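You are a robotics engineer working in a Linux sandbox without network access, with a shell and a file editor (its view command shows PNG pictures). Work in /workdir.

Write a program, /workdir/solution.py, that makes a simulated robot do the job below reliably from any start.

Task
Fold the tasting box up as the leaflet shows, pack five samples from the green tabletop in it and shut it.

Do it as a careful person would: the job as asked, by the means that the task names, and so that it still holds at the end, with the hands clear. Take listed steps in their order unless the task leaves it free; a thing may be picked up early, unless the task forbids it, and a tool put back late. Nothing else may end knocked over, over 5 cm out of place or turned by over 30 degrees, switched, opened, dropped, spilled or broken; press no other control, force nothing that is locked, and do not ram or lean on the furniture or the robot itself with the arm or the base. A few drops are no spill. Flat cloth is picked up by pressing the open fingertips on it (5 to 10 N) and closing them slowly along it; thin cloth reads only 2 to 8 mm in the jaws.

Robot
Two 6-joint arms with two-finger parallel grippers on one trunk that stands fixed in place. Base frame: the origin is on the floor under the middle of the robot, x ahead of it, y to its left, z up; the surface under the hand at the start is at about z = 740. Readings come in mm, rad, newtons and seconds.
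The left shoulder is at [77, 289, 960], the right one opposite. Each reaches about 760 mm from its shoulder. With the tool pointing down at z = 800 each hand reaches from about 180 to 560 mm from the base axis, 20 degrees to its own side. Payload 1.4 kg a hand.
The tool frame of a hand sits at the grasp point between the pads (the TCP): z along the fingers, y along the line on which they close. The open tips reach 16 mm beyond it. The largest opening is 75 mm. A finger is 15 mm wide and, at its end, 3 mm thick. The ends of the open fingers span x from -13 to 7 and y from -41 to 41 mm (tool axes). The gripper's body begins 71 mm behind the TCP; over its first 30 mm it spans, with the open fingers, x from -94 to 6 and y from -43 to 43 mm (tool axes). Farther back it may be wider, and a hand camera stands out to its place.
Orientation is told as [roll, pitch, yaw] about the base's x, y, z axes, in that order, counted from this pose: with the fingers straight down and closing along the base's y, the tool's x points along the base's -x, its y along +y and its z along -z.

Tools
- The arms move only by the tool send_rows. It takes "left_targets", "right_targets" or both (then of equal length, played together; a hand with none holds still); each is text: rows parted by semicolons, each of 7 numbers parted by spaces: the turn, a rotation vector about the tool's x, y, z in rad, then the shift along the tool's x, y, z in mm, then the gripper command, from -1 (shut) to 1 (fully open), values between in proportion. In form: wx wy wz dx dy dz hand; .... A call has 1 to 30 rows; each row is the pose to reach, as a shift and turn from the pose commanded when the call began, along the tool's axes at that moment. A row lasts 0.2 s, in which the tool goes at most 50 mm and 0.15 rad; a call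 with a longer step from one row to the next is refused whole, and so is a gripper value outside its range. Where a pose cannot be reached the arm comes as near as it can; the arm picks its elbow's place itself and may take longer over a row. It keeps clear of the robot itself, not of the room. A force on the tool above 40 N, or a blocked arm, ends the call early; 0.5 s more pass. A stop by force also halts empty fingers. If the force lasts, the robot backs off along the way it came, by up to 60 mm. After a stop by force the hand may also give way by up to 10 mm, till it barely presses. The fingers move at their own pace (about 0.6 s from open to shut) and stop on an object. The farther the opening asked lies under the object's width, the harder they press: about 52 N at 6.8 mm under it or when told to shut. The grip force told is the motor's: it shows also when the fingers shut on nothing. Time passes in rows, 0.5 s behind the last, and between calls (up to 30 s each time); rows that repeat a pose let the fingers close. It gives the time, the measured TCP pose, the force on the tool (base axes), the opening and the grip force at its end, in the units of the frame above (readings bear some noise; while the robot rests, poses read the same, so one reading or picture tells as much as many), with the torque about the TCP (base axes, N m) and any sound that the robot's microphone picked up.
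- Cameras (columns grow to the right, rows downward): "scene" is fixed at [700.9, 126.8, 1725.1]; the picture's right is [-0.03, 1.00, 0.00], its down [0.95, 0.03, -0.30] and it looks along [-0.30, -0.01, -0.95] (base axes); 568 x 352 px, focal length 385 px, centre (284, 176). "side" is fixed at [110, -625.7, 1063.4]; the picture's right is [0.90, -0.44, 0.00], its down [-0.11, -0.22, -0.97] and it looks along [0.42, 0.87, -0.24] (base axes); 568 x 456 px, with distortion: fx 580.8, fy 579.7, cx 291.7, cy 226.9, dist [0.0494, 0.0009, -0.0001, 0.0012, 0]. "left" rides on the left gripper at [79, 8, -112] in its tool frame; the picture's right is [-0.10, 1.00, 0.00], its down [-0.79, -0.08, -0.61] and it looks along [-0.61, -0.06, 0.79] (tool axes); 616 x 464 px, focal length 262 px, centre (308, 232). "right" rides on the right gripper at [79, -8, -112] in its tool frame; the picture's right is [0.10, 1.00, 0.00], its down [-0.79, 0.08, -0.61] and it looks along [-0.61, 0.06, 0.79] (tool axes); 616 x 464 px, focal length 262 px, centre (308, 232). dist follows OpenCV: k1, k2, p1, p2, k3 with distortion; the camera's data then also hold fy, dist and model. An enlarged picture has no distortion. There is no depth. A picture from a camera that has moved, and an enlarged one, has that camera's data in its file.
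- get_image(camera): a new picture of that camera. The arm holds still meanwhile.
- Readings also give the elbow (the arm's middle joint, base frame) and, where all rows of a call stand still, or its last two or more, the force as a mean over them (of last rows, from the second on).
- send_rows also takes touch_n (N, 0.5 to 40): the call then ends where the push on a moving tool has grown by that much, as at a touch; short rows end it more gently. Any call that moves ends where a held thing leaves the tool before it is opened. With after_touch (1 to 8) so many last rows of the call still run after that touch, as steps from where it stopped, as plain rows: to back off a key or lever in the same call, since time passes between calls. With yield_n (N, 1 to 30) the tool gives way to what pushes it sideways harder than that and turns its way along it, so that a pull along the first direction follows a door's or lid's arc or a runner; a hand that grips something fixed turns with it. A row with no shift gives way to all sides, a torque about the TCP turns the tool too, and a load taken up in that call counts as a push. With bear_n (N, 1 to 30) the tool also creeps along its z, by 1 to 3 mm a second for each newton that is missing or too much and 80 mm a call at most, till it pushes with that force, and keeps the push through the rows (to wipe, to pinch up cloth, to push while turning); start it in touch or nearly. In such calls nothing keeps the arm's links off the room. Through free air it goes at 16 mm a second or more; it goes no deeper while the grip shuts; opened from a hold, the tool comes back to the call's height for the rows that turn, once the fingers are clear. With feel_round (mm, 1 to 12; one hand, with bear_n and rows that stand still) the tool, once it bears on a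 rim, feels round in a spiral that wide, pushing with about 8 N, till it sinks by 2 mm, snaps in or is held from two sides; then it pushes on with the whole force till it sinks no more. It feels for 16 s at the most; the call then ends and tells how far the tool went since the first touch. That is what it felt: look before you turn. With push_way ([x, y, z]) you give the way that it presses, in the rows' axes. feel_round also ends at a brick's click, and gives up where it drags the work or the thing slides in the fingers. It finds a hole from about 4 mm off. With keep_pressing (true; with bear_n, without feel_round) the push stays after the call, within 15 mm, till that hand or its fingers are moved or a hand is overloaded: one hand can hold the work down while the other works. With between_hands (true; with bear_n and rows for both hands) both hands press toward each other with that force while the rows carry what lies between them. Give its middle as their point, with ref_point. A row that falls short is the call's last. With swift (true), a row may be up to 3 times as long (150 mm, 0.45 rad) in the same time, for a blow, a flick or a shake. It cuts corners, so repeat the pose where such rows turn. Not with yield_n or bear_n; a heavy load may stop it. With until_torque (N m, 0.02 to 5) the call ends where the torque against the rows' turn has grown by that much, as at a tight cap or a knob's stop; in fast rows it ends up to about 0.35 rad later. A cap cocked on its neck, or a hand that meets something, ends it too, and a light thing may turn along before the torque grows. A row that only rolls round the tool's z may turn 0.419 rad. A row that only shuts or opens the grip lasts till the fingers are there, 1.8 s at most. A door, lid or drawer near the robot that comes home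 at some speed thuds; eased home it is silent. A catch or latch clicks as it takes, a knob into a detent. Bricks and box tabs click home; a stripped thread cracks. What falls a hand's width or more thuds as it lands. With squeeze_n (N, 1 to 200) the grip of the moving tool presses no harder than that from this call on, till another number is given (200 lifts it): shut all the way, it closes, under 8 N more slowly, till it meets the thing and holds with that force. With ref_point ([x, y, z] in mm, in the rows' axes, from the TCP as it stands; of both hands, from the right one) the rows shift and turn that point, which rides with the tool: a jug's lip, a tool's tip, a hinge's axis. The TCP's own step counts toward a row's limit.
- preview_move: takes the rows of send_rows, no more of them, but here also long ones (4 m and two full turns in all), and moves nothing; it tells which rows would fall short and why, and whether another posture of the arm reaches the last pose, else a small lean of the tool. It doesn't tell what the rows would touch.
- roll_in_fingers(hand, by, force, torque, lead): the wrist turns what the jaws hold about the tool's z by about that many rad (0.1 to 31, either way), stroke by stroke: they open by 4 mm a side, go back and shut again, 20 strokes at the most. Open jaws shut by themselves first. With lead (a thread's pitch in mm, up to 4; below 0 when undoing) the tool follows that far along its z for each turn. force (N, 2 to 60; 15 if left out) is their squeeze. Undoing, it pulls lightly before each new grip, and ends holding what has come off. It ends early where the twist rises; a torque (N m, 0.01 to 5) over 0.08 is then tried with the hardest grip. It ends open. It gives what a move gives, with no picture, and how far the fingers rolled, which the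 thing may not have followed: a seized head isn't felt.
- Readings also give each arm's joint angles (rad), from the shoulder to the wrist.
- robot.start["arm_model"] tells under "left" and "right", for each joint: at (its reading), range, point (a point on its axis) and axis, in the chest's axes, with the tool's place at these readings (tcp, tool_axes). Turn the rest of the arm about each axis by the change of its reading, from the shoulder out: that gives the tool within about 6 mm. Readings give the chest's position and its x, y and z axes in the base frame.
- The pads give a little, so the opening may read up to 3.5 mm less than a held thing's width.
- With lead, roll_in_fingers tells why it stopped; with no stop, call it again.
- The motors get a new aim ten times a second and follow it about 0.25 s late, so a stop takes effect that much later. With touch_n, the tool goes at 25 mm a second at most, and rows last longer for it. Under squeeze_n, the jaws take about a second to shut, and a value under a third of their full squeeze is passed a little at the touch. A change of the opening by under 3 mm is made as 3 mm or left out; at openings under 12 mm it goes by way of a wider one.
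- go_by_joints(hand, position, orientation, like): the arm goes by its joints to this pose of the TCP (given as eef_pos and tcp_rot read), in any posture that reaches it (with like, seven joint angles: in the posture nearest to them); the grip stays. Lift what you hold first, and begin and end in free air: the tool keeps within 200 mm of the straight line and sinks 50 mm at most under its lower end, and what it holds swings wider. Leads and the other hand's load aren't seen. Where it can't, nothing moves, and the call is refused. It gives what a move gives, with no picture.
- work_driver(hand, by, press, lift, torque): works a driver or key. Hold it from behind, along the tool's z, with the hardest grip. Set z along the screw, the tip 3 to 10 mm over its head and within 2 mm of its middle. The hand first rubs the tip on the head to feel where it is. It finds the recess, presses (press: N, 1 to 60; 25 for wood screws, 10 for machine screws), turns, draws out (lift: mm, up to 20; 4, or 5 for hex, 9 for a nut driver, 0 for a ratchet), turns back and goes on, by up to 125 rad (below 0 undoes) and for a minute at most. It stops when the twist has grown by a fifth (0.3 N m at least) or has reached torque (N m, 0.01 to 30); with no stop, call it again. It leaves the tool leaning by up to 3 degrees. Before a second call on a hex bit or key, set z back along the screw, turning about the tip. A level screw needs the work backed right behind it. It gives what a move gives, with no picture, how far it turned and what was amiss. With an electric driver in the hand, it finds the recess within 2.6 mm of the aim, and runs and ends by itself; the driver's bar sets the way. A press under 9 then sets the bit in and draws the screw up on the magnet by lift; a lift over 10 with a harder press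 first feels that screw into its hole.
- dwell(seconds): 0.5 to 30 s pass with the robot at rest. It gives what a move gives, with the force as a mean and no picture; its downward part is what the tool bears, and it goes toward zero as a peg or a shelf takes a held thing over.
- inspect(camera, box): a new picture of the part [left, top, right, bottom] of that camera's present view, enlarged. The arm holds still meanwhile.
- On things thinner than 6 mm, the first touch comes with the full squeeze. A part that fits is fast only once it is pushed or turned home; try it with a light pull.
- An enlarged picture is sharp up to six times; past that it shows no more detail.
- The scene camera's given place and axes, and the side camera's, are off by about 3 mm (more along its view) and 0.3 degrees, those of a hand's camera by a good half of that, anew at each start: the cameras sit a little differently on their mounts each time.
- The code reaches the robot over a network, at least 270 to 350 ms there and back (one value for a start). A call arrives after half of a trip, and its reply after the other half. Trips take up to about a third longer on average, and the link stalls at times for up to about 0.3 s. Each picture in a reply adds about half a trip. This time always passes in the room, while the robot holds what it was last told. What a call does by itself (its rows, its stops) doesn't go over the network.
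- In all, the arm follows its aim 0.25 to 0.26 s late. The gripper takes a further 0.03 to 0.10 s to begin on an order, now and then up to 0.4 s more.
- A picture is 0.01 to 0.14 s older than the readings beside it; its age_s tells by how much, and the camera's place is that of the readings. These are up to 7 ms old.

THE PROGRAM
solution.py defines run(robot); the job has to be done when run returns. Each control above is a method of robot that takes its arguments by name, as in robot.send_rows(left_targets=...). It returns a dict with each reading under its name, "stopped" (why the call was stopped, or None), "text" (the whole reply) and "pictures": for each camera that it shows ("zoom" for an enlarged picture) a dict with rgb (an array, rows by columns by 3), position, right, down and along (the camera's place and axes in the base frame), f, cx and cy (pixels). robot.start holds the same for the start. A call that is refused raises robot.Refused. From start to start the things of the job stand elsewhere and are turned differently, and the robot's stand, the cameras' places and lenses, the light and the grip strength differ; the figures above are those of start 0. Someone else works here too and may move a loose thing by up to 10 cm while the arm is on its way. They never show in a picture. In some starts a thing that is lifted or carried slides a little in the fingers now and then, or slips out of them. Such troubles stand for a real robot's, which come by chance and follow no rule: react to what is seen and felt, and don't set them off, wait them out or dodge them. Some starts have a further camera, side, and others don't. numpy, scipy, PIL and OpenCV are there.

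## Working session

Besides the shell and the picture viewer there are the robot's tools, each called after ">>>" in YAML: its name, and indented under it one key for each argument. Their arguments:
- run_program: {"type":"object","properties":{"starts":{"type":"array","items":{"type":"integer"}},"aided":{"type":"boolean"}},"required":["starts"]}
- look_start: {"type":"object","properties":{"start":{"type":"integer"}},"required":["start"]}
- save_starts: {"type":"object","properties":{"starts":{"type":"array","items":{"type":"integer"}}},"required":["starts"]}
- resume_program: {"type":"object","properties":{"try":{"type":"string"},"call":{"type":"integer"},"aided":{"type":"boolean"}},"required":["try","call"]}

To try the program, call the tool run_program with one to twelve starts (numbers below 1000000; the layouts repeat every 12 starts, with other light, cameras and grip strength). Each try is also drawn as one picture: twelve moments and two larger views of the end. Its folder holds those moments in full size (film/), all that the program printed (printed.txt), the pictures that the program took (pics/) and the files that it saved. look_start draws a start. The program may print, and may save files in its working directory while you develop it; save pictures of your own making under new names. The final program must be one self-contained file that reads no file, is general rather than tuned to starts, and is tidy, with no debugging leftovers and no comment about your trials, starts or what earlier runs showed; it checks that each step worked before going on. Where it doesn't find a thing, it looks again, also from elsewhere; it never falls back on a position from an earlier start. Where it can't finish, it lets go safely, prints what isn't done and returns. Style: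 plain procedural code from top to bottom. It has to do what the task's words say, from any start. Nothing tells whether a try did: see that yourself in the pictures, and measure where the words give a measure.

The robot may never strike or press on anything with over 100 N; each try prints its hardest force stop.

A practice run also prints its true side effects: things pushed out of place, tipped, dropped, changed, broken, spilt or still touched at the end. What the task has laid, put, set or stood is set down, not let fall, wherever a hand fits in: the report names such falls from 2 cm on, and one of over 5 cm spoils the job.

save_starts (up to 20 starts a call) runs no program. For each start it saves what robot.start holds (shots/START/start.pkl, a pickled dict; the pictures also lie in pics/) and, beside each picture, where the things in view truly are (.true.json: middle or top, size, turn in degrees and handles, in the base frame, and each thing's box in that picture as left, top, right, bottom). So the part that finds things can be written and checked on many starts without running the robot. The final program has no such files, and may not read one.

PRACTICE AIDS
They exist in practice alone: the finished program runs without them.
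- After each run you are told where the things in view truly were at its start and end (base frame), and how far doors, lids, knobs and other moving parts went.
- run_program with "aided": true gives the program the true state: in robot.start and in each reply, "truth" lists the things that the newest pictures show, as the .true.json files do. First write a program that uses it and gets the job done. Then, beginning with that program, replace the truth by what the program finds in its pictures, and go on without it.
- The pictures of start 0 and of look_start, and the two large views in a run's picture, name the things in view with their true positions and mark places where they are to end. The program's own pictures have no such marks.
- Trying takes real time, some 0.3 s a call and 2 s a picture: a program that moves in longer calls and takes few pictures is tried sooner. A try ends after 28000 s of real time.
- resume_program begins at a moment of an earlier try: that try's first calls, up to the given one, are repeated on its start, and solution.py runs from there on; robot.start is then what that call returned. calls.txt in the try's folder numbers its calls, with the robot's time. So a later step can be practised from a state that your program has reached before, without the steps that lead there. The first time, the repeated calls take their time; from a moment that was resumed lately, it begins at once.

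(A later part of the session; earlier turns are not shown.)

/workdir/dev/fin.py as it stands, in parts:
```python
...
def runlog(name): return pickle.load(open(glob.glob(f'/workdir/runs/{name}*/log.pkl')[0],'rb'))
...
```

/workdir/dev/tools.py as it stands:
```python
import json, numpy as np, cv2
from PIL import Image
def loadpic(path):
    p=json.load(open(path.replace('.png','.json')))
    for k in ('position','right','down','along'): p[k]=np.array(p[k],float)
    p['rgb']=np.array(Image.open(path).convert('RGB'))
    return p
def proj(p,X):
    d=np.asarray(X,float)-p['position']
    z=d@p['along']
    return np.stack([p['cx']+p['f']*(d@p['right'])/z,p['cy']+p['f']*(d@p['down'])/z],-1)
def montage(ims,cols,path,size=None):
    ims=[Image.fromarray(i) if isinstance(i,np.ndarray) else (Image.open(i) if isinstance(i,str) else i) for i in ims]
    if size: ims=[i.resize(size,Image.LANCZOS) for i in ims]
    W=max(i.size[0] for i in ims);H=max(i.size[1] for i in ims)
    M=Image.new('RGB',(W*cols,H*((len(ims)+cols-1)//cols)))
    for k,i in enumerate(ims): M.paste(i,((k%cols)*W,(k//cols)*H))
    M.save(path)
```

>>> run_program:
  starts: [26,31,32,33,149,150,148,159]
  aided: true

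```text
start 26: the program ran to its end; ended at 1661 s after 679 calls; force stops 1, the hardest at 40 N; side effects: sample was let fall 4 cm into its place; sample was let fall 5 cm into its place; picture: runs/067_start26/film.png
truly, at the start (base frame, mm): tasting box middle [327.0, 119.0, 741.0], turned 11.0 degrees; sample middle [339.0, -158.0, 751.0], turned -73.0 degrees; tasting box inside top [326.0, 121.0, 743.0], turned 11.0 degrees; sample middle [242.0, -139.0, 751.0], turned -70.0 degrees; sample middle [460.0, -127.0, 751.0], turned -93.0 degrees; sample middle [410.0, -180.0, 751.0], turned -86.0 degrees; sample middle [515.0, -108.0, 751.0], turned -90.0 degrees; tasting box front wall middle [347.0, 19.0, 741.0], turned to -0.0 degrees (shut 90.0, open 0.0); tasting box wall top middle [353.0, -9.0, 741.0], turned to 0.0 degrees (shut 90.0, open 0.0); tasting box inner wall middle [358.0, -37.0, 741.0], turned to 0.0 degrees (shut 90.0, open 0.0); tasting box left side middle [207.0, 95.0, 741.0], turned to -0.0 degrees (shut 90.0, open 0.0); tasting box left front ear middle [227.0, -6.0, 741.0], turned to -0.0 degrees (shut 90.0, open 0.0); salver middle [350.0, -348.0, 750.0], turned -90.0 degrees; tasting box right side middle [446.0, 143.0, 741.0], turned to -0.0 degrees (shut 90.0, open 0.0); tasting box right front ear middle [467.0, 43.0, 741.0], turned to -0.0 degrees (shut 90.0, open 0.0); tasting box back wall middle [306.0, 219.0, 741.0], turned to 0.0 degrees (shut 90.0, open 0.0)
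truly, at the end (base frame, mm): tasting box middle [461.0, 30.0, 741.0], turned 1.0 degrees; sample middle [534.0, 33.0, 754.0], turned -84.0 degrees; tasting box inside top [461.0, 32.0, 743.0], turned 1.0 degrees; sample middle [501.0, 11.0, 754.0], turned -87.0 degrees; sample middle [465.0, 31.0, 754.0], turned -88.0 degrees; sample middle [440.0, 5.0, 754.0], turned -73.0 degrees; sample middle [437.0, 61.0, 771.0], turned -80.0 degrees; salver middle [350.0, -348.0, 750.0], turned -90.0 degrees; tasting box left back ear middle [391.0, 103.0, 767.0], turned to 89.4 degrees (shut 90.0, open 0.0); tasting box back wall middle [459.0, 108.0, 767.0], turned to 87.1 degrees (shut 90.0, open 0.0)
truly, parts that move: tasting box front wall turns from 90 (shut) to 0 (open) degrees: -0 at the start, -2.1 to 90.6 on the way, 89.5 at the end; tasting box wall top turns from 90 (shut) to 0 (open) degrees: 0 at the start, -0.1 to 98.6 on the way, 81.7 at the end; tasting box inner wall turns from 90 (shut) to 0 (open) degrees: 0 at the start, -0.1 to 107.8 on the way, 97.4 at the end; tasting box left side turns from 90 (shut) to 0 (open) degrees: -0 at the start, -0.1 to 134.8 on the way, 89.1 at the end; tasting box left front ear turns from 90 (shut) to 0 (open) degrees: -0 at the start, -1.1 to 147 on the way, 89.6 at the end; tasting box right side turns from 90 (shut) to 0 (open) degrees: -0 at the start, -0 to 135 on the way, 88.8 at the end; tasting box right front ear turns from 90 (shut) to 0 (open) degrees: -0 at the start, -1.5 to 140.4 on the way, 89.6 at the end; tasting box back wall turns from 90 (shut) to 0 (open) degrees: 0 at the start, -1.3 to 90.5 on the way, 87.1 at the end
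raising the sides: stopped in row 6 (left hand): the force on the tool passed its limit at 40 N (the readings are from after the stop); the commanded pose is now the measured one; looking again
STAGED 2 A sample was missed or has slipped; looking again
packing the samples: the sample is not where it was; looking again
packing the samples: the sample is not where it was; looking again
packing the samples: the sample is not where it was; looking again
packing the samples: the sample is not where it was; looking again
packing the samples: the sample is not where it was; looking again
packing the samples: the sample is not where it was; looking again
STAGED 2 A sample was missed or has slipped; looking again
STAGED 3 A sample was missed or has slipped; looking again
reached END rs#67 tei#187 ff#233 rbw#256 fwaf#281 ps#318 sl#618 wall 2679

start 31: the program ran to its end; ended at 1529 s after 667 calls; force stops 1, the hardest at 40 N; side effects: tb sample5 was dropped, not set down; sample was let fall 6 cm into its place; picture: runs/067_start31/film.png
truly, at the start (base frame, mm): tasting box middle [348.0, 45.0, 741.0], turned -21.0 degrees; sample middle [540.0, -226.0, 751.0], turned -100.0 degrees; tasting box inside top [349.0, 47.0, 743.0], turned -21.0 degrees; sample middle [423.0, -194.0, 751.0], turned -61.0 degrees; sample middle [256.0, -227.0, 751.0], turned -97.0 degrees; sample middle [516.0, -102.0, 751.0], turned -88.0 degrees; sample middle [323.0, -228.0, 751.0], turned -91.0 degrees; tasting box left side middle [234.0, 88.0, 741.0], turned to -0.0 degrees (shut 90.0, open 0.0); tasting box left front ear middle [198.0, -8.0, 741.0], turned to -0.0 degrees (shut 90.0, open 0.0); tasting box front wall middle [312.0, -51.0, 741.0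], turned to -0.0 degrees (shut 90.0, open 0.0); tasting box wall top middle [302.0, -78.0, 741.0], turned to 0.0 degrees (shut 90.0, open 0.0); tasting box left back ear middle [270.0, 183.0, 741.0], turned to 0.0 degrees (shut 90.0, open 0.0); tasting box inner wall middle [292.0, -104.0, 741.0], turned to 0.0 degrees (shut 90.0, open 0.0); tasting box back wall middle [384.0, 141.0, 741.0], turned to 0.0 degrees (shut 90.0, open 0.0); tasting box right side middle [462.0, 2.0, 741.0], turned to -0.0 degrees (shut 90.0, open 0.0); salver middle [350.0, -398.0, 750.0], turned -90.0 degrees
truly, at the end (base frame, mm): tasting box middle [426.0, 92.0, 741.0], turned 0.0 degrees; sample middle [493.0, 92.0, 754.0], turned -91.0 degrees; tasting box inside top [426.0, 94.0, 743.0], turned 0.0 degrees; sample middle [414.0, 119.0, 754.0], turned 107.0 degrees; sample middle [466.0, 99.0, 754.0], turned -88.0 degrees; sample middle [427.0, 100.0, 776.0], turned -90.0 degrees; sample middle [380.0, 97.0, 754.0], turned -93.0 degrees; tasting box wall top middle [426.0, 19.0, 793.0], turned to 78.4 degrees (shut 90.0, open 0.0); tasting box inner wall middle [426.0, 23.0, 769.0], turned to 100.6 degrees (shut 90.0, open 0.0); tasting box front wall middle [426.0, 16.0, 767.0], turned to 89.6 degrees (shut 90.0, open 0.0); tasting box right front ear middle [494.0, 19.0, 768.0], turned to 89.6 degrees (shut 90.0, open 0.0); tasting box left front ear middle [358.0, 19.0, 768.0], turned to 89.6 degrees (shut 90.0, open 0.0); tasting box right side middle [523.0, 92.0, 767.0], turned to 88.7 degrees (shut 90.0, open 0.0); tasting box left side middle [329.0, 93.0, 767.0], turned to 88.7 degrees (shut 90.0, open 0.0); tasting box right back ear middle [495.0, 168.0, 768.0],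 turned to 84.4 degrees (shut 90.0, open 0.0); tasting box left back ear middle [358.0, 167.0, 768.0], turned to 87.9 degrees (shut 90.0, open 0.0)
truly, parts that move: tasting box left side turns from 90 (shut) to 0 (open) degrees: -0 at the start, -0 to 124.9 on the way, 88.7 at the end; tasting box left front ear turns from 90 (shut) to 0 (open) degrees: -0 at the start, -0.6 to 146.8 on the way, 89.6 at the end; tasting box front wall turns from 90 (shut) to 0 (open) degrees: -0 at the start, -5.8 to 90.4 on the way, 89.6 at the end; tasting box wall top turns from 90 (shut) to 0 (open) degrees: 0 at the start, -0.1 to 97.3 on the way, 78.4 at the end; tasting box left back ear turns from 90 (shut) to 0 (open) degrees: 0 at the start, -1.2 to 148.1 on the way, 87.9 at the end; tasting box inner wall turns from 90 (shut) to 0 (open) degrees: 0 at the start, -0.1 to 111.1 on the way, 100.6 at the end; tasting box back wall turns from 90 (shut) to 0 (open) degrees: 0 at the start, -1.2 to 42.3 on the way, 37.7 at the end; tasting box right side turns from 90 (shut) to 0 (open) degrees: -0 at the start, -0 to 135.3 on the way, 88.7 at the end
raising the sides: stopped in row 5 (left hand): the force on the tool passed its limit at 40 N (the readings are from after the stop); the commanded pose is now the measured one; looking again
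STAGED 2 A sample was missed or has slipped; looking again
packing the samples: there is no free way for a sample; looking again
packing the samples: there is no free way for a sample; looking again
packing the samples: the sample is not where it was; looking again
packing the samples: stopped in row 6 (right hand): the held thing left the tool; the commanded pose is now the measured one; looking again
packing the samples: there is no free way for a sample; looking again
STAGED 0 A sample was missed or has slipped; looking again
packing the samples: the sample is not where it was; looking again
packing the samples: the sample is not where it was; looking again
packing the samples: the sample is not where it was; looking again
packing the samples: the sample is not where it was; looking again
packing the samples: the sample is not where it was; looking again
STUCK in pack_samples packing the samples rs#66 tei#183 ff#224 rbw#252 fwaf#275 ps#313

start 32: the program ran to its end; ended at 1265 s after 479 calls; force stops 1, the hardest at 40 N; side effects: sample was let fall 4 cm into its place; sample was let fall 3 cm into its place; picture: runs/067_start32/film.png
truly, at the start (base frame, mm): tasting box middle [470.0, 35.0, 742.0], turned -5.0 degrees; sample middle [316.0, -150.0, 751.0], turned -101.0 degrees; tasting box inside top [470.0, 36.0, 743.0], turned -5.0 degrees; sample middle [394.0, -260.0, 751.0], turned -84.0 degrees; sample middle [510.0, -228.0, 751.0], turned -93.0 degrees; sample middle [577.0, -328.0, 751.0], turned -118.0 degrees; sample middle [462.0, -241.0, 751.0], turned -93.0 degrees; tasting box left side middle [348.0, 45.0, 742.0], turned to 0.0 degrees (shut 90.0, open 0.0); tasting box left front ear middle [340.0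, -57.0, 741.0], turned to 0.0 degrees (shut 90.0, open 0.0); tasting box left back ear middle [357.0, 146.0, 742.0], turned to 0.0 degrees (shut 90.0, open 0.0); tasting box inner wall middle [456.0, -124.0, 741.0], turned to 0.0 degrees (shut 90.0, open 0.0); tasting box wall top middle [459.0, -96.0, 741.0], turned to 0.0 degrees (shut 90.0, open 0.0); tasting box front wall middle [461.0, -67.0, 741.0], turned to 0.0 degrees (shut 90.0, open 0.0); tasting box back wall middle [479.0, 136.0, 742.0], turned to -0.0 degrees (shut 90.0, open 0.0); salver middle [400.0, -448.0, 750.0], turned -90.0 degrees; tasting box left lid wing middle [376.0, 246.0, 742.0], turned to 0.0 degrees (shut 90.0, open 0.0)
truly, at the end (base frame, mm): tasting box middle [451.0, 74.0, 741.0], turned 7.0 degrees; sample middle [516.0, 79.0, 754.0], turned -84.0 degrees; tasting box inside top [451.0, 75.0, 743.0], turned 7.0 degrees; sample middle [487.0, 94.0, 754.0], turned 100.0 degrees; sample middle [458.0, 75.0, 754.0], turned -81.0 degrees; sample middle [421.0, 75.0, 754.0], turned -82.0 degrees; sample middle [391.0, 47.0, 754.0], turned -59.0 degrees; salver middle [400.0, -448.0, 750.0], turned -90.0 degrees; tasting box left back ear middle [374.0, 138.0, 767.0], turned to 89.4 degrees (shut 90.0, open 0.0); tasting box back wall middle [441.0, 151.0, 767.0], turned to 87.4 degrees (shut 90.0, open 0.0); tasting box right back ear middle [509.0, 155.0, 767.0], turned to 89.4 degrees (shut 90.0, open 0.0)
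truly, parts that move: tasting box left side turns from 90 (shut) to 0 (open) degrees: 0 at the start, 0 to 134.5 on the way, 89.7 at the end; tasting box left front ear turns from 90 (shut) to 0 (open) degrees: 0 at the start, -0.9 to 146.3 on the way, 89.6 at the end; tasting box left back ear turns from 90 (shut) to 0 (open) degrees: 0 at the start, -0.8 to 148.3 on the way, 89.4 at the end; tasting box inner wall turns from 90 (shut) to 0 (open) degrees: 0 at the start, 0 to 110.9 on the way, 98.2 at the end; tasting box wall top turns from 90 (shut) to 0 (open) degrees: 0 at the start, -0.1 to 98.3 on the way, 80.9 at the end; tasting box front wall turns from 90 (shut) to 0 (open) degrees: 0 at the start, -1.3 to 90.5 on the way, 89.5 at the end; tasting box back wall turns from 90 (shut) to 0 (open) degrees: -0 at the start, -1.3 to 90.5 on the way, 87.4 at the end; tasting box left lid wing turns from 90 (shut) to 0 (open) degrees: 0 at the start, 0 to 146.7 on the way, 87.9 at the end
STAGED 2 A sample was missed or has slipped; looking again
STAGED 0 A sample was missed or has slipped; looking again
STAGED 2 A sample was missed or has slipped; looking again
shutting the lid: stopped in row 1 (right hand): the force on the tool passed its limit at 40 N (the readings are from after the stop); the commanded pose is now the measured one; looking again
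reached END rs#67 tei#186 ff#229 rbw#252 fwaf#274 ps#312 sl#440 wall 2142

start 33: the program ran to its end; ended at 1392 s after 550 calls; force stops 0; side effects: none; picture: runs/067_start33/film.png
truly, at the start (base frame, mm): tasting box middle [452.0, 96.0, 741.0], turned 17.0 degrees; sample middle [503.0, -174.0, 751.0], turned -99.0 degrees; tasting box inside top [452.0, 98.0, 743.0], turned 17.0 degrees; sample middle [431.0, -176.0, 751.0], turned -74.0 degrees; sample middle [619.0, -237.0, 751.0], turned -87.0 degrees; sample middle [330.0, -149.0, 751.0], turned -96.0 degrees; sample middle [573.0, -230.0, 751.0], turned -91.0 degrees; tasting box left side middle [335.0, 61.0, 741.0], turned to -0.0 degrees (shut 90.0, open 0.0); tasting box left back ear middle [306.0, 158.0, 741.0], turned to 0.0 degrees (shut 90.0, open 0.0); tasting box left front ear middle [365.0, -37.0, 741.0], turned to -0.0 degrees (shut 90.0, open 0.0); salver middle [450.0, -398.0, 750.0], turned -90.0 degrees; tasting box left lid wing middle [286.0, 257.0, 741.0], turned to 0.0 degrees (shut 90.0, open 0.0); tasting box back wall middle [422.0, 194.0, 741.0], turned to 0.0 degrees (shut 90.0, open 0.0); tasting box front wall middle [482.0, -1.0, 741.0], turned to -0.0 degrees (shut 90.0, open 0.0); tasting box wall top middle [490.0, -29.0, 741.0], turned to 0.0 degrees (shut 90.0, open 0.0); tasting box inner wall middle [499.0, -56.0, 741.0], turned to 0.0 degrees (shut 90.0, open 0.0)
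truly, at the end (base frame, mm): tasting box middle [428.0, 63.0, 741.0], turned 1.0 degrees; sample middle [495.0, 67.0, 754.0], turned -90.0 degrees; tasting box inside top [428.0, 65.0, 743.0], turned 1.0 degrees; sample middle [465.0, 41.0, 754.0], turned -96.0 degrees; sample middle [437.0, 67.0, 754.0], turned -83.0 degrees; sample middle [412.0, 63.0, 755.0], turned -81.0 degrees; sample middle [374.0, 40.0, 754.0], turned -89.0 degrees; salver middle [450.0, -398.0, 750.0], turned -90.0 degrees; tasting box left back ear middle [359.0, 136.0, 767.0], turned to 89.4 degrees (shut 90.0, open 0.0); tasting box back wall middle [427.0, 141.0, 767.0], turned to 87.5 degrees (shut 90.0, open 0.0); tasting box right back ear middle [496.0, 137.0, 767.0], turned to 89.6 degrees (shut 90.0, open 0.0)
truly, parts that move: tasting box left side turns from 90 (shut) to 0 (open) degrees: -0 at the start, -0 to 134.7 on the way, 89.3 at the end; tasting box left back ear turns from 90 (shut) to 0 (open) degrees: 0 at the start, -1 to 148.1 on the way, 89.4 at the end; tasting box left front ear turns from 90 (shut) to 0 (open) degrees: -0 at the start, -1 to 147 on the way, 89.6 at the end; tasting box left lid wing turns from 90 (shut) to 0 (open) degrees: 0 at the start, -0.1 to 149.1 on the way, 88.3 at the end; tasting box back wall turns from 90 (shut) to 0 (open) degrees: 0 at the start, -1.3 to 90.5 on the way, 87.5 at the end; tasting box front wall turns from 90 (shut) to 0 (open) degrees: -0 at the start, -2.4 to 90.6 on the way, 89.5 at the end; tasting box wall top turns from 90 (shut) to 0 (open) degrees: 0 at the start, -0.2 to 98.5 on the way, 79.9 at the end; tasting box inner wall turns from 90 (shut) to 0 (open) degrees: 0 at the start, 0 to 110.5 on the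 way, 99.3 at the end
STAGED 2 A sample was missed or has slipped; looking again
packing the samples: the sample is not where it was; looking again
packing the samples: the sample is not where it was; looking again
packing the samples: the sample is not where it was; looking again
STAGED 1 A sample was missed or has slipped; looking again
STAGED 1 A sample was missed or has slipped; looking again
reached END rs#68 tei#192 ff#238 rbw#262 fwaf#286 ps#324 sl#526 wall 2374

start 149: the program ran to its end; ended at 1598 s after 680 calls; force stops 1, the hardest at 40 N; side effects: sample was let fall 4 cm into its place; picture: runs/067_start149/film.png
truly, at the start (base frame, mm): tasting box middle [530.0, 31.0, 741.0], turned 20.0 degrees; sample middle [467.0, -202.0, 751.0], turned -81.0 degrees; tasting box inside top [530.0, 32.0, 743.0], turned 20.0 degrees; sample middle [710.0, -226.0, 751.0], turned -119.0 degrees; sample middle [535.0, -242.0, 751.0], turned -89.0 degrees; sample middle [395.0, -220.0, 751.0], turned -100.0 degrees; sample middle [606.0, -278.0, 751.0], turned -116.0 degrees; tasting box left back ear middle [381.0, 86.0, 741.0], turned to 0.0 degrees (shut 90.0, open 0.0); tasting box left side middle [415.0, -10.0, 741.0], turned to -0.0 degrees (shut 90.0, open 0.0); tasting box left lid wing middle [357.0, 184.0, 741.0], turned to 0.0 degrees (shut 90.0, open 0.0); tasting box left front ear middle [450.0, -107.0, 741.0], turned to -0.0 degrees (shut 90.0, open 0.0); tasting box back wall middle [496.0, 127.0, 741.0], turned to 0.0 degrees (shut 90.0, open 0.0); tasting box lid middle [463.0, 219.0, 741.0], turned to 0.0 degrees (shut 90.0, open 0.0); salver middle [500.0, -448.0, 750.0], turned -90.0 degrees; tasting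 box front wall middle [565.0, -65.0, 741.0], turned to -0.0 degrees (shut 90.0, open 0.0); tasting box lid flap middle [432.0, 306.0, 741.0], turned to -0.0 degrees (shut 90.0, open 0.0)
truly, at the end (base frame, mm): tasting box middle [428.0, 58.0, 741.0], turned 0.0 degrees; sample middle [497.0, 64.0, 754.0], turned -86.0 degrees; tasting box inside top [428.0, 59.0, 743.0], turned 0.0 degrees; sample middle [466.0, 59.0, 754.0], turned 90.0 degrees; sample middle [437.0, 58.0, 754.0], turned -87.0 degrees; sample middle [401.0, 61.0, 754.0], turned -89.0 degrees; sample middle [464.0, 55.0, 776.0], turned -81.0 degrees; salver middle [500.0, -448.0, 750.0], turned -90.0 degrees; tasting box left back ear middle [360.0, 131.0, 767.0], turned to 89.4 degrees (shut 90.0, open 0.0); tasting box back wall middle [428.0, 135.0, 767.0], turned to 87.5 degrees (shut 90.0, open 0.0); tasting box right back ear middle [496.0, 131.0, 767.0], turned to 89.6 degrees (shut 90.0, open 0.0)
truly, parts that move: tasting box left back ear turns from 90 (shut) to 0 (open) degrees: 0 at the start, -1.3 to 147.8 on the way, 89.4 at the end; tasting box left side turns from 90 (shut) to 0 (open) degrees: -0 at the start, -0 to 134.8 on the way, 89.4 at the end; tasting box left lid wing turns from 90 (shut) to 0 (open) degrees: 0 at the start, 0 to 151 on the way, 88.9 at the end; tasting box left front ear turns from 90 (shut) to 0 (open) degrees: -0 at the start, -1.3 to 146.4 on the way, 89.6 at the end; tasting box back wall turns from 90 (shut) to 0 (open) degrees: 0 at the start, -1.3 to 90.5 on the way, 87.5 at the end; tasting box lid turns from 90 (shut) to 0 (open) degrees: 0 at the start, -7.8 to 92.1 on the way, 92.1 at the end; tasting box front wall turns from 90 (shut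) to 0 (open) degrees: -0 at the start, -1.3 to 90.5 on the way, 89.5 at the end; tasting box lid flap turns from 90 (shut) to 0 (open) degrees: -0 at the start, -21.6 to 104.1 on the way, 87.5 at the end
raising the sides: stopped in row 1 (left hand): the force on the tool passed its limit at 40 N (the readings are from after the stop); the commanded pose is now the measured one; looking again
STAGED 2 A sample was missed or has slipped; looking again
packing the samples: stopped in row 8 (right hand): the held thing left the tool; the commanded pose is now the measured one; looking again
packing the samples: stopped in row 8 (right hand): the held thing left the tool; the commanded pose is now the measured one; looking again
packing the samples: stopped in row 6 (right hand): the held thing left the tool; the commanded pose is now the measured one; looking again
packing the samples: stopped in row 7 (right hand): the held thing left the tool; the commanded pose is now the measured one; looking again
STAGED 3 A sample was missed or has slipped; looking again
packing the samples: the right hand cannot reach there; looking again
packing the samples: the right hand cannot reach there; looking again
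packing the samples: the right hand cannot reach there; looking again
packing the samples: the right hand cannot reach there; looking again
STUCK in shut_lid the box was lost from sight rs#67 tei#187 ff#232 rbw#255 fwaf#280 ps#318 sl#656

start 150: the program ran to its end; ended at 1320 s after 530 calls; force stops 0; side effects: tb sample2 was dropped, not set down; sample was let fall 5 cm into its place; sample was let fall 4 cm into its place; picture: runs/067_start150/film.png
truly, at the start (base frame, mm): tasting box middle [487.0, 185.0, 741.0], turned -1.0 degrees; sample middle [570.0, -114.0, 751.0], turned -87.0 degrees; tasting box inside top [487.0, 187.0, 743.0], turned -1.0 degrees; sample middle [435.0, -125.0, 751.0], turned -100.0 degrees; sample middle [355.0, -50.0, 751.0], turned -76.0 degrees; sample middle [646.0, -100.0, 751.0], turned -72.0 degrees; sample middle [509.0, -81.0, 751.0], turned -97.0 degrees; tasting box left side middle [365.0, 188.0, 741.0], turned to -0.0 degrees (shut 90.0, open 0.0); tasting box left front ear middle [363.0, 85.0, 741.0], turned to -0.0 degrees (shut 90.0, open 0.0); tasting box left back ear middle [367.0, 290.0, 741.0], turned to 0.0 degrees (shut 90.0, open 0.0); tasting box front wall middle [485.0, 83.0, 741.0], turned to -0.0 degrees (shut 90.0, open 0.0); tasting box wall top middle [484.0, 54.0, 741.0], turned to 0.0 degrees (shut 90.0, open 0.0); tasting box back wall middle [489.0, 287.0, 741.0], turned to 0.0 degrees (shut 90.0, open 0.0); tasting box inner wall middle [484.0, 26.0, 741.0], turned to 0.0 degrees (shut 90.0, open 0.0); tasting box left lid wing middle [380.0, 390.0, 741.0], turned to 0.0 degrees (shut 90.0, open 0.0); tasting box right side middle [609.0, 182.0, 741.0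], turned to -0.0 degrees (shut 90.0, open 0.0)
truly, at the end (base frame, mm): tasting box middle [422.0, 99.0, 741.0], turned 2.0 degrees; sample middle [487.0, 100.0, 754.0], turned -83.0 degrees; tasting box inside top [422.0, 101.0, 743.0], turned 2.0 degrees; sample middle [458.0, 58.0, 754.0], turned -19.0 degrees; sample middle [395.0, 101.0, 754.0], turned -87.0 degrees; sample middle [420.0, 108.0, 769.0], turned -104.0 degrees; sample middle [361.0, 97.0, 754.0], turned -87.0 degrees; salver middle [450.0, -298.0, 750.0], turned -90.0 degrees; tasting box left back ear middle [352.0, 171.0, 767.0], turned to 89.5 degrees (shut 90.0, open 0.0); tasting box back wall middle [420.0, 177.0, 767.0], turned to 87.5 degrees (shut 90.0, open 0.0); tasting box right back ear middle [488.0, 175.0, 767.0], turned to 89.5 degrees (shut 90.0, open 0.0); tasting box left lid wing middle [330.0, 100.0, 774.0], turned to 88.7 degrees (shut 90.0, open 0.0); tasting box left side middle [326.0, 96.0, 767.0], turned to 89.2 degrees (shut 90.0, open 0.0); tasting box lid middle [422.0, 106.0, 793.0], turned to 92.0 degrees (shut 90.0, open 0.0)
truly, parts that move: tasting box left side turns from 90 (shut) to 0 (open) degrees: -0 at the start, -0 to 134.3 on the way, 89.2 at the end; tasting box left front ear turns from 90 (shut) to 0 (open) degrees: -0 at the start, -0.8 to 147 on the way, 89.6 at the end; tasting box left back ear turns from 90 (shut) to 0 (open) degrees: 0 at the start, -0.7 to 147.9 on the way, 89.5 at the end; tasting box front wall turns from 90 (shut) to 0 (open) degrees: -0 at the start, -1.4 to 90.5 on the way, 89.6 at the end; tasting box wall top turns from 90 (shut) to 0 (open) degrees: 0 at the start, -0.1 to 91 on the way, 78.3 at the end;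 tasting box back wall turns from 90 (shut) to 0 (open) degrees: 0 at the start, -1.3 to 90.5 on the way, 87.5 at the end; tasting box inner wall turns from 90 (shut) to 0 (open) degrees: 0 at the start, -0.1 to 111.6 on the way, 100.8 at the end; tasting box left lid wing turns from 90 (shut) to 0 (open) degrees: 0 at the start, 0 to 150.6 on the way, 88.7 at the end
STAGED 2 A sample was missed or has slipped; looking again
STAGED 0 A sample was missed or has slipped; looking again
STAGED 1 A sample was missed or has slipped; looking again
reached END rs#67 tei#188 ff#235 rbw#264 fwaf#290 ps#329 sl#464 wall 2333

start 148: the program ran to its end; ended at 1281 s after 504 calls; force stops 0; side effects: tb sample4 was dropped, not set down; sample was let fall 6 cm into its place; picture: runs/067_start148/film.png
truly, at the start (base frame, mm): tasting box middle [342.0, -18.0, 741.0], turned 6.0 degrees; sample middle [471.0, -257.0, 751.0], turned -91.0 degrees; tasting box inside top [342.0, -16.0, 743.0], turned 6.0 degrees; sample middle [251.0, -246.0, 751.0], turned -72.0 degrees; sample middle [412.0, -264.0, 751.0], turned -92.0 degrees; sample middle [540.0, -306.0, 751.0], turned -108.0 degrees; sample middle [338.0, -270.0, 751.0], turned -101.0 degrees; tasting box left side middle [220.0, -31.0, 741.0], turned to 0.0 degrees (shut 90.0, open 0.0); tasting box left back ear middle [209.0, 70.0, 741.0], turned to 0.0 degrees (shut 90.0, open 0.0); tasting box back wall middle [330.0, 84.0, 741.0], turned to 0.0 degrees (shut 90.0, open 0.0); tasting box left front ear middle [232.0, -133.0, 741.0], turned to -0.0 degrees (shut 90.0, open 0.0); salver middle [350.0, -448.0, 750.0], turned -90.0 degrees; tasting box front wall middle [353.0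, -119.0, 741.0], turned to -0.0 degrees (shut 90.0, open 0.0); tasting box wall top middle [357.0, -148.0, 741.0], turned to 0.0 degrees (shut 90.0, open 0.0); tasting box inner wall middle [360.0, -176.0, 741.0], turned to 0.0 degrees (shut 90.0, open 0.0); tasting box right side middle [463.0, -4.0, 741.0], turned to -0.0 degrees (shut 90.0, open 0.0)
truly, at the end (base frame, mm): tasting box middle [419.0, 81.0, 741.0], turned 0.0 degrees; sample middle [483.0, 77.0, 754.0], turned -93.0 degrees; tasting box inside top [419.0, 83.0, 743.0], turned 0.0 degrees; sample middle [456.0, 89.0, 754.0], turned -85.0 degrees; sample middle [420.0, 84.0, 754.0], turned -90.0 degrees; sample middle [391.0, 73.0, 754.0], turned -78.0 degrees; sample middle [482.0, 82.0, 777.0], turned 78.0 degrees; salver middle [350.0, -448.0, 750.0], turned -90.0 degrees; tasting box left back ear middle [352.0, 155.0, 767.0], turned to 89.4 degrees (shut 90.0, open 0.0); tasting box back wall middle [420.0, 159.0, 767.0], turned to 87.4 degrees (shut 90.0, open 0.0); tasting box right back ear middle [488.0, 154.0, 767.0], turned to 89.5 degrees (shut 90.0, open 0.0); tasting box left lid wing middle [327.0, 86.0, 775.0], turned to 88.0 degrees (shut 90.0, open 0.0); tasting box left side middle [323.0, 82.0, 767.0], turned to 89.5 degrees (shut 90.0, open 0.0); tasting box lid middle [419.0, 89.0, 794.0], turned to 91.4 degrees (shut 90.0, open 0.0)
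truly, parts that move: tasting box left side turns from 90 (shut) to 0 (open) degrees: 0 at the start, 0 to 134.2 on the way, 89.5 at the end; tasting box left back ear turns from 90 (shut) to 0 (open) degrees: 0 at the start, -0.2 to 148.4 on the way, 89.4 at the end; tasting box back wall turns from 90 (shut) to 0 (open) degrees: 0 at the start, -1.3 to 90.5 on the way, 87.4 at the end; tasting box left front ear turns from 90 (shut) to 0 (open) degrees: -0 at the start, -0.4 to 147.2 on the way, 89.6 at the end; tasting box front wall turns from 90 (shut) to 0 (open) degrees: -0 at the start, -2.1 to 90.6 on the way, 89.5 at the end; tasting box wall top turns from 90 (shut) to 0 (open) degrees: 0 at the start, -0.1 to 98.5 on the way, 80.2 at the end; tasting box inner wall turns from 90 (shut) to 0 (open) degrees: 0 at the start, 0 to 111 on the way, 98.9 at the end; tasting box right side turns from 90 (shut) to 0 (open) degrees: -0 at the start, -0 to 134.7 on the way, 88.7 at the end
STAGED 2 A sample was missed or has slipped; looking again
packing the samples: the sample is not where it was; looking again
STAGED 0 A sample was missed or has slipped; looking again
packing the samples: a pose was out of reach; looking again
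packing the samples: the sample is not where it was; looking again
reached END rs#67 tei#187 ff#230 rbw#253 fwaf#276 ps#316 sl#482 wall 2163

start 159: the program ran to its end; ended at 1652 s after 734 calls; force stops 1, the hardest at 43 N; side effects: tb sample5 on the floor; tb sample5 was dropped, not set down; sample was let fall 74 cm into its place; picture: runs/067_start159/film.png
truly, at the start (base frame, mm): tasting box middle [504.0, 191.0, 741.0], turned 16.0 degrees; sample middle [406.0, -59.0, 751.0], turned -86.0 degrees; tasting box inside top [504.0, 193.0, 743.0], turned 16.0 degrees; sample middle [486.0, -72.0, 751.0], turned -96.0 degrees; sample middle [719.0, 3.0, 751.0], turned -88.0 degrees; sample middle [596.0, -65.0, 751.0], turned -109.0 degrees; sample middle [535.0, -68.0, 751.0], turned -94.0 degrees; tasting box left back ear middle [359.0, 255.0, 741.0], turned to 0.0 degrees (shut 90.0, open 0.0); tasting box left side middle [387.0, 157.0, 741.0], turned to -0.0 degrees (shut 90.0, open 0.0); tasting box left lid wing middle [342.0, 355.0, 741.0], turned to 0.0 degrees (shut 90.0, open 0.0); tasting box left front ear middle [415.0, 59.0, 741.0], turned to -0.0 degrees (shut 90.0, open 0.0); tasting box back wall middle [476.0, 289.0, 741.0], turned to 0.0 degrees (shut 90.0, open 0.0); tasting box lid middle [450.0, 383.0, 741.0], turned to 0.0 degrees (shut 90.0, open 0.0); tasting box front wall middle [533.0, 93.0, 741.0], turned to -0.0 degrees (shut 90.0, open 0.0); tasting box wall top middle [540.0, 65.0, 741.0], turned to 0.0 degrees (shut 90.0, open 0.0); tasting box inner wall middle [548.0, 38.0, 741.0], turned to 0.0 degrees (shut 90.0, open 0.0)
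truly, at the end (base frame, mm): tasting box middle [405.0, 79.0, 741.0], turned -4.0 degrees; sample middle [472.0, 82.0, 754.0], turned -92.0 degrees; tasting box inside top [405.0, 80.0, 743.0], turned -4.0 degrees; sample middle [373.0, 30.0, 755.0], turned 175.0 degrees; sample middle [445.0, 78.0, 754.0], turned -88.0 degrees; sample middle [410.0, 84.0, 754.0], turned -91.0 degrees; sample middle [272.0, -112.0, 12.0], turned -24.0 degrees; tasting box wall top middle [401.0, 5.0, 792.0], turned to 93.9 degrees (shut 90.0, open 0.0); tasting box inner wall middle [401.0, 9.0, 767.0], turned to 85.3 degrees (shut 90.0, open 0.0); tasting box front wall middle [401.0, 2.0, 767.0], turned to 89.5 degrees (shut 90.0, open 0.0); tasting box right front ear middle [468.0, 1.0, 767.0], turned to 89.6 degrees (shut 90.0, open 0.0); tasting box left front ear middle [334.0, 9.0, 767.0], turned to 89.6 degrees (shut 90.0, open 0.0); tasting box right side middle [502.0, 73.0, 767.0], turned to 89.7 degrees (shut 90.0, open 0.0); tasting box left side middle [309.0, 85.0, 767.0], turned to 89.7 degrees (shut 90.0, open 0.0); tasting box left back ear middle [342.0, 157.0, 767.0], turned to 87.6 degrees (shut 90.0, open 0.0); tasting box right back ear middle [478.0, 150.0, 767.0], turned to 85.6 degrees (shut 90.0, open 0.0)
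truly, parts that move: tasting box left back ear turns from 90 (shut) to 0 (open) degrees: 0 at the start, -0.3 to 148.1 on the way, 87.6 at the end; tasting box left side turns from 90 (shut) to 0 (open) degrees: -0 at the start, -0 to 131.9 on the way, 89.7 at the end; tasting box left lid wing turns from 90 (shut) to 0 (open) degrees: 0 at the start, 0 to 149.3 on the way, 88.8 at the end; tasting box left front ear turns from 90 (shut) to 0 (open) degrees: -0 at the start, -1 to 146.5 on the way, 89.6 at the end; tasting box back wall turns from 90 (shut) to 0 (open) degrees: 0 at the start, -1.4 to 42.3 on the way, 36.9 at the end; tasting box lid turns from 90 (shut) to 0 (open) degrees: 0 at the start, -7.3 to 11.2 on the way, -1.3 at the end; tasting box front wall turns from 90 (shut) to 0 (open) degrees: -0 at the start, -1.3 to 90.5 on the way, 89.5 at the end; tasting box wall top turns from 90 (shut) to 0 (open) degrees: 0 at the start, -0.1 to 97.3 on the way, 93.9 at the end
folding the front wall: the right hand cannot reach there; looking again
STAGED 2 A sample was missed or has slipped; looking again
packing the samples: stopped in row 4 (right hand): the arm was blocked (hand on something outside); the commanded pose is now the measured one; looking again
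packing the samples: the sample is not where it was; looking again
packing the samples: stopped in row 7 (right hand): the force on the tool passed its limit at 43 N (the readings are from after the stop); the commanded pose is now the measured one; looking again
packing the samples: there is no free way for a sample; looking again
packing the samples: stopped in row 4 (right hand): the arm was blocked (hand on something outside); the commanded pose is now the measured one; looking again
packing the samples: the sample is not where it was; looking again
STAGED 2 A sample was missed or has slipped; looking again
packing the samples: the right hand cannot reach there; looking again
packing the samples: the right hand cannot reach there; looking again
packing the samples: the sample is not where it was; looking again
packing the samples: the sample is not where it was; looking again
packing the samples: the sample is not where it was; looking again
A sample was missed or has slipped; looking again
STUCK in pack_samples packing the samples rs#67 tei#220 ff#268 rbw#307 fwaf#330 ps#368
```

```bash
cd /workdir
for s in 26 33; do echo == $s; sed -n '/STAGED/,$p' runs/067_start$s/verb.txt | grep -E "STAGED|UNREACH|in tray|STOP|swept| sample " | sed -E 's/\(array.*//' | cut -c1-250 | head -9; done
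python3 - <<'E'
exec(open('/workdir/dev/fin.py').read())
for s in ('26','33'):
    d=runlog('067_start'+s); n0=[c for c in d['snap'] if c['tag']=='pack_samples'][0]['n']
    print(s,[(e['n'],e['view']['cam'][0]) for e in d['log'] if 'view' in e and e['n']>n0+20][:26])
E
```

```text
== 26
 933 STAGED 2 | TRUE [([431.0, 70.0, 741.0], -1.0, 0)] [(498, 70, 754, -95), (457, 26, 780, -91), (460, -127, 751, -93), (410, -180, 751, -86), (515, -108, 751, -90)]
 973 #362 in tray True ['x=62 y=2 z=3 yaw=0', 'x=455 y=38 z=26 yaw=178 tilt=40'] | TRUE [([431.0, 70.0, 741.0], -1.0, 0)] [(498, 70, 754, -95), (457, 26, 780, -91), (460, -127, 751, -93), (410, -180, 751, -86), (515, -108, 751, -90)]
1021 #387 in tray True ['x=62 y=2 z=3 yaw=0', 'x=455 y=38 z=26 yaw=177 tilt=39'] | TRUE [([431.0, 70.0, 741.0], -1.0, 0)] [(498, 70, 754, -95), (457, 26, 780, -91), (460, -127, 751, -93), (410, -180, 751, -86), (515, -108, 751, -90)]
1069 #412 in tray True ['x=62 y=2 z=3 yaw=0', 'x=455 y=39 z=26 yaw=176 tilt=40'] | TRUE [([431.0, 70.0, 741.0], -1.0, 0)] [(498, 70, 754, -95), (457, 26, 780, -91), (460, -127, 751, -93), (410, -180, 751, -86), (515, -108, 751, -90)]
1116 #437 in tray True ['x=62 y=2 z=3 yaw=0', 'x=455 y=27 z=35 yaw=-1 tilt=-45'] | TRUE [([431.0, 70.0, 741.0], -1.0, 0)] [(498, 70, 754, -95), (457, 26, 780, -91), (460, -127, 751, -93), (410, -180, 751, -86), (515, -108, 751, -90)]
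1164 #462 in tray True ['x=62 y=2 z=3 yaw=0', 'x=455 y=37 z=27 yaw=176 tilt=40'] | TRUE [([431.0, 70.0, 741.0], -1.0, 0)] [(498, 70, 754, -95), (457, 26, 780, -91), (460, -127, 751, -93), (410, -180, 751, -86), (515, -108, 751, -90)]
1211 #487 in tray True ['x=62 y=2 z=3 yaw=0', 'x=455 y=37 z=26 yaw=177 tilt=39'] | TRUE [([431.0, 70.0, 741.0], -1.0, 0)] [(498, 70, 754, -95), (457, 26, 780, -91), (460, -127, 751, -93), (410, -180, 751, -86), (515, -108, 751, -90)]
1258 #512 in tray True ['x=62 y=2 z=3 yaw=0', 'x=455 y=37 z=27 yaw=176 tilt=39'] | TRUE [([431.0, 70.0, 741.0], -1.0, 0)] [(498, 70, 754, -95), (457, 26, 780, -91), (460, -127, 751, -93), (410, -180, 751, -86), (515, -108, 751, -90)]
1264 #514 sample x=459 y=36 z=27 yaw=163 tilt=40 | TRUE [([431.0, 70.0, 741.0], -1.0, 0)] [(498, 70, 754, -95), (457, 26, 780, -91), (460, -127, 751, -93), (410, -180, 751, -86), (515, -108, 751, -90)]
== 33
 959 STAGED 2 | TRUE [([428.0, 73.0, 741.0], 0.0, 0)] [(494, 74, 754, -91), (445, 35, 778, -76), (619, -237, 751, -87), (503, -174, 751, -99), (573, -230, 751, -91)]
 999 #372 in tray True ['x=62 y=2 z=3 yaw=0', 'x=440 y=50 z=11 yaw=192 tilt=22'] | TRUE [([428.0, 73.0, 741.0], 0.0, 0)] [(494, 74, 754, -91), (445, 35, 778, -76), (619, -237, 751, -87), (503, -174, 751, -99), (573, -230, 751, -91)]
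1049 #397 in tray True ['x=62 y=2 z=3 yaw=0', 'x=442 y=52 z=12 yaw=191 tilt=22'] | TRUE [([428.0, 73.0, 741.0], 0.0, 0)] [(494, 74, 754, -91), (447, 39, 777, -77), (619, -237, 751, -87), (503, -174, 751, -99), (573, -230, 751, -91)]
1099 #422 in tray True ['x=62 y=2 z=3 yaw=0', 'x=443 y=48 z=21 yaw=190 tilt=32'] | TRUE [([428.0, 73.0, 741.0], 0.0, 0)] [(494, 74, 754, -91), (447, 39, 777, -77), (619, -237, 751, -87), (503, -174, 751, -99), (573, -230, 751, -91)]
1148 #447 in tray True ['x=62 y=2 z=3 yaw=0', 'x=443 y=51 z=16 yaw=192 tilt=27'] | TRUE [([428.0, 73.0, 741.0], 0.0, 0)] [(494, 74, 754, -91), (447, 39, 777, -77), (619, -237, 751, -87), (503, -174, 751, -99), (573, -230, 751, -91)]
1154 #449 sample x=443 y=54 z=16 yaw=190 tilt=28 | TRUE [([428.0, 73.0, 741.0], 0.0, 0)] [(494, 74, 754, -91), (447, 39, 777, -77), (619, -237, 751, -87), (503, -174, 751, -99), (573, -230, 751, -91)]
1176 #459 sample x=498 y=-171 yaw=-10 | TRUE [([428.0, 69.0, 741.0], 0.0, 0)] [(494, 70, 754, -91), (457, 44, 754, -92), (619, -237, 751, -87), (503, -174, 751, -99), (573, -230, 751, -91)]
1206 #474 sample x=569 y=-222 yaw=-2 | TRUE [([428.0, 69.0, 741.0], 0.0, 0)] [(494, 70, 754, -92), (464, 44, 754, -98), (430, 72, 754, -90), (573, -230, 751, -91), (619, -237, 751, -87)]
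1227 STAGED 1 | TRUE [([428.0, 69.0, 741.0], 0.0, 0)] [(494, 70, 754, -92), (464, 44, 754, -98), (430, 72, 754, -90), (397, -59, 752, -108), (619, -237, 751, -87)]
26 [(343, 's'), (344, 's'), (346, 's'), (347, 'r'), (349, 's'), (350, 'r'), (352, 's'), (353, 'r'), (355, 's'), (356, 'r'), (358, 's'), (360, 'r'), (362, 'r'), (364, 'r'), (366, 's'), (368, 's'), (369, 's'), (371, 's'), (372, 'r'), (374, 's'), (375, 'r'), (377, 's'), (378, 'r'), (380, 's'), (381, 'r'), (383, 's')]
33 [(353, 's'), (354, 's'), (356, 's'), (357, 'r'), (359, 's'), (360, 'r'), (362, 's'), (363, 'r'), (365, 's'), (366, 'r'), (368, 's'), (370, 'r'), (372, 'r'), (374, 'r'), (376, 's'), (378, 's'), (379, 's'), (381, 's'), (382, 'r'), (384, 's'), (385, 'r'), (387, 's'), (388, 'r'), (390, 's'), (391, 'r'), (393, 's')]
```

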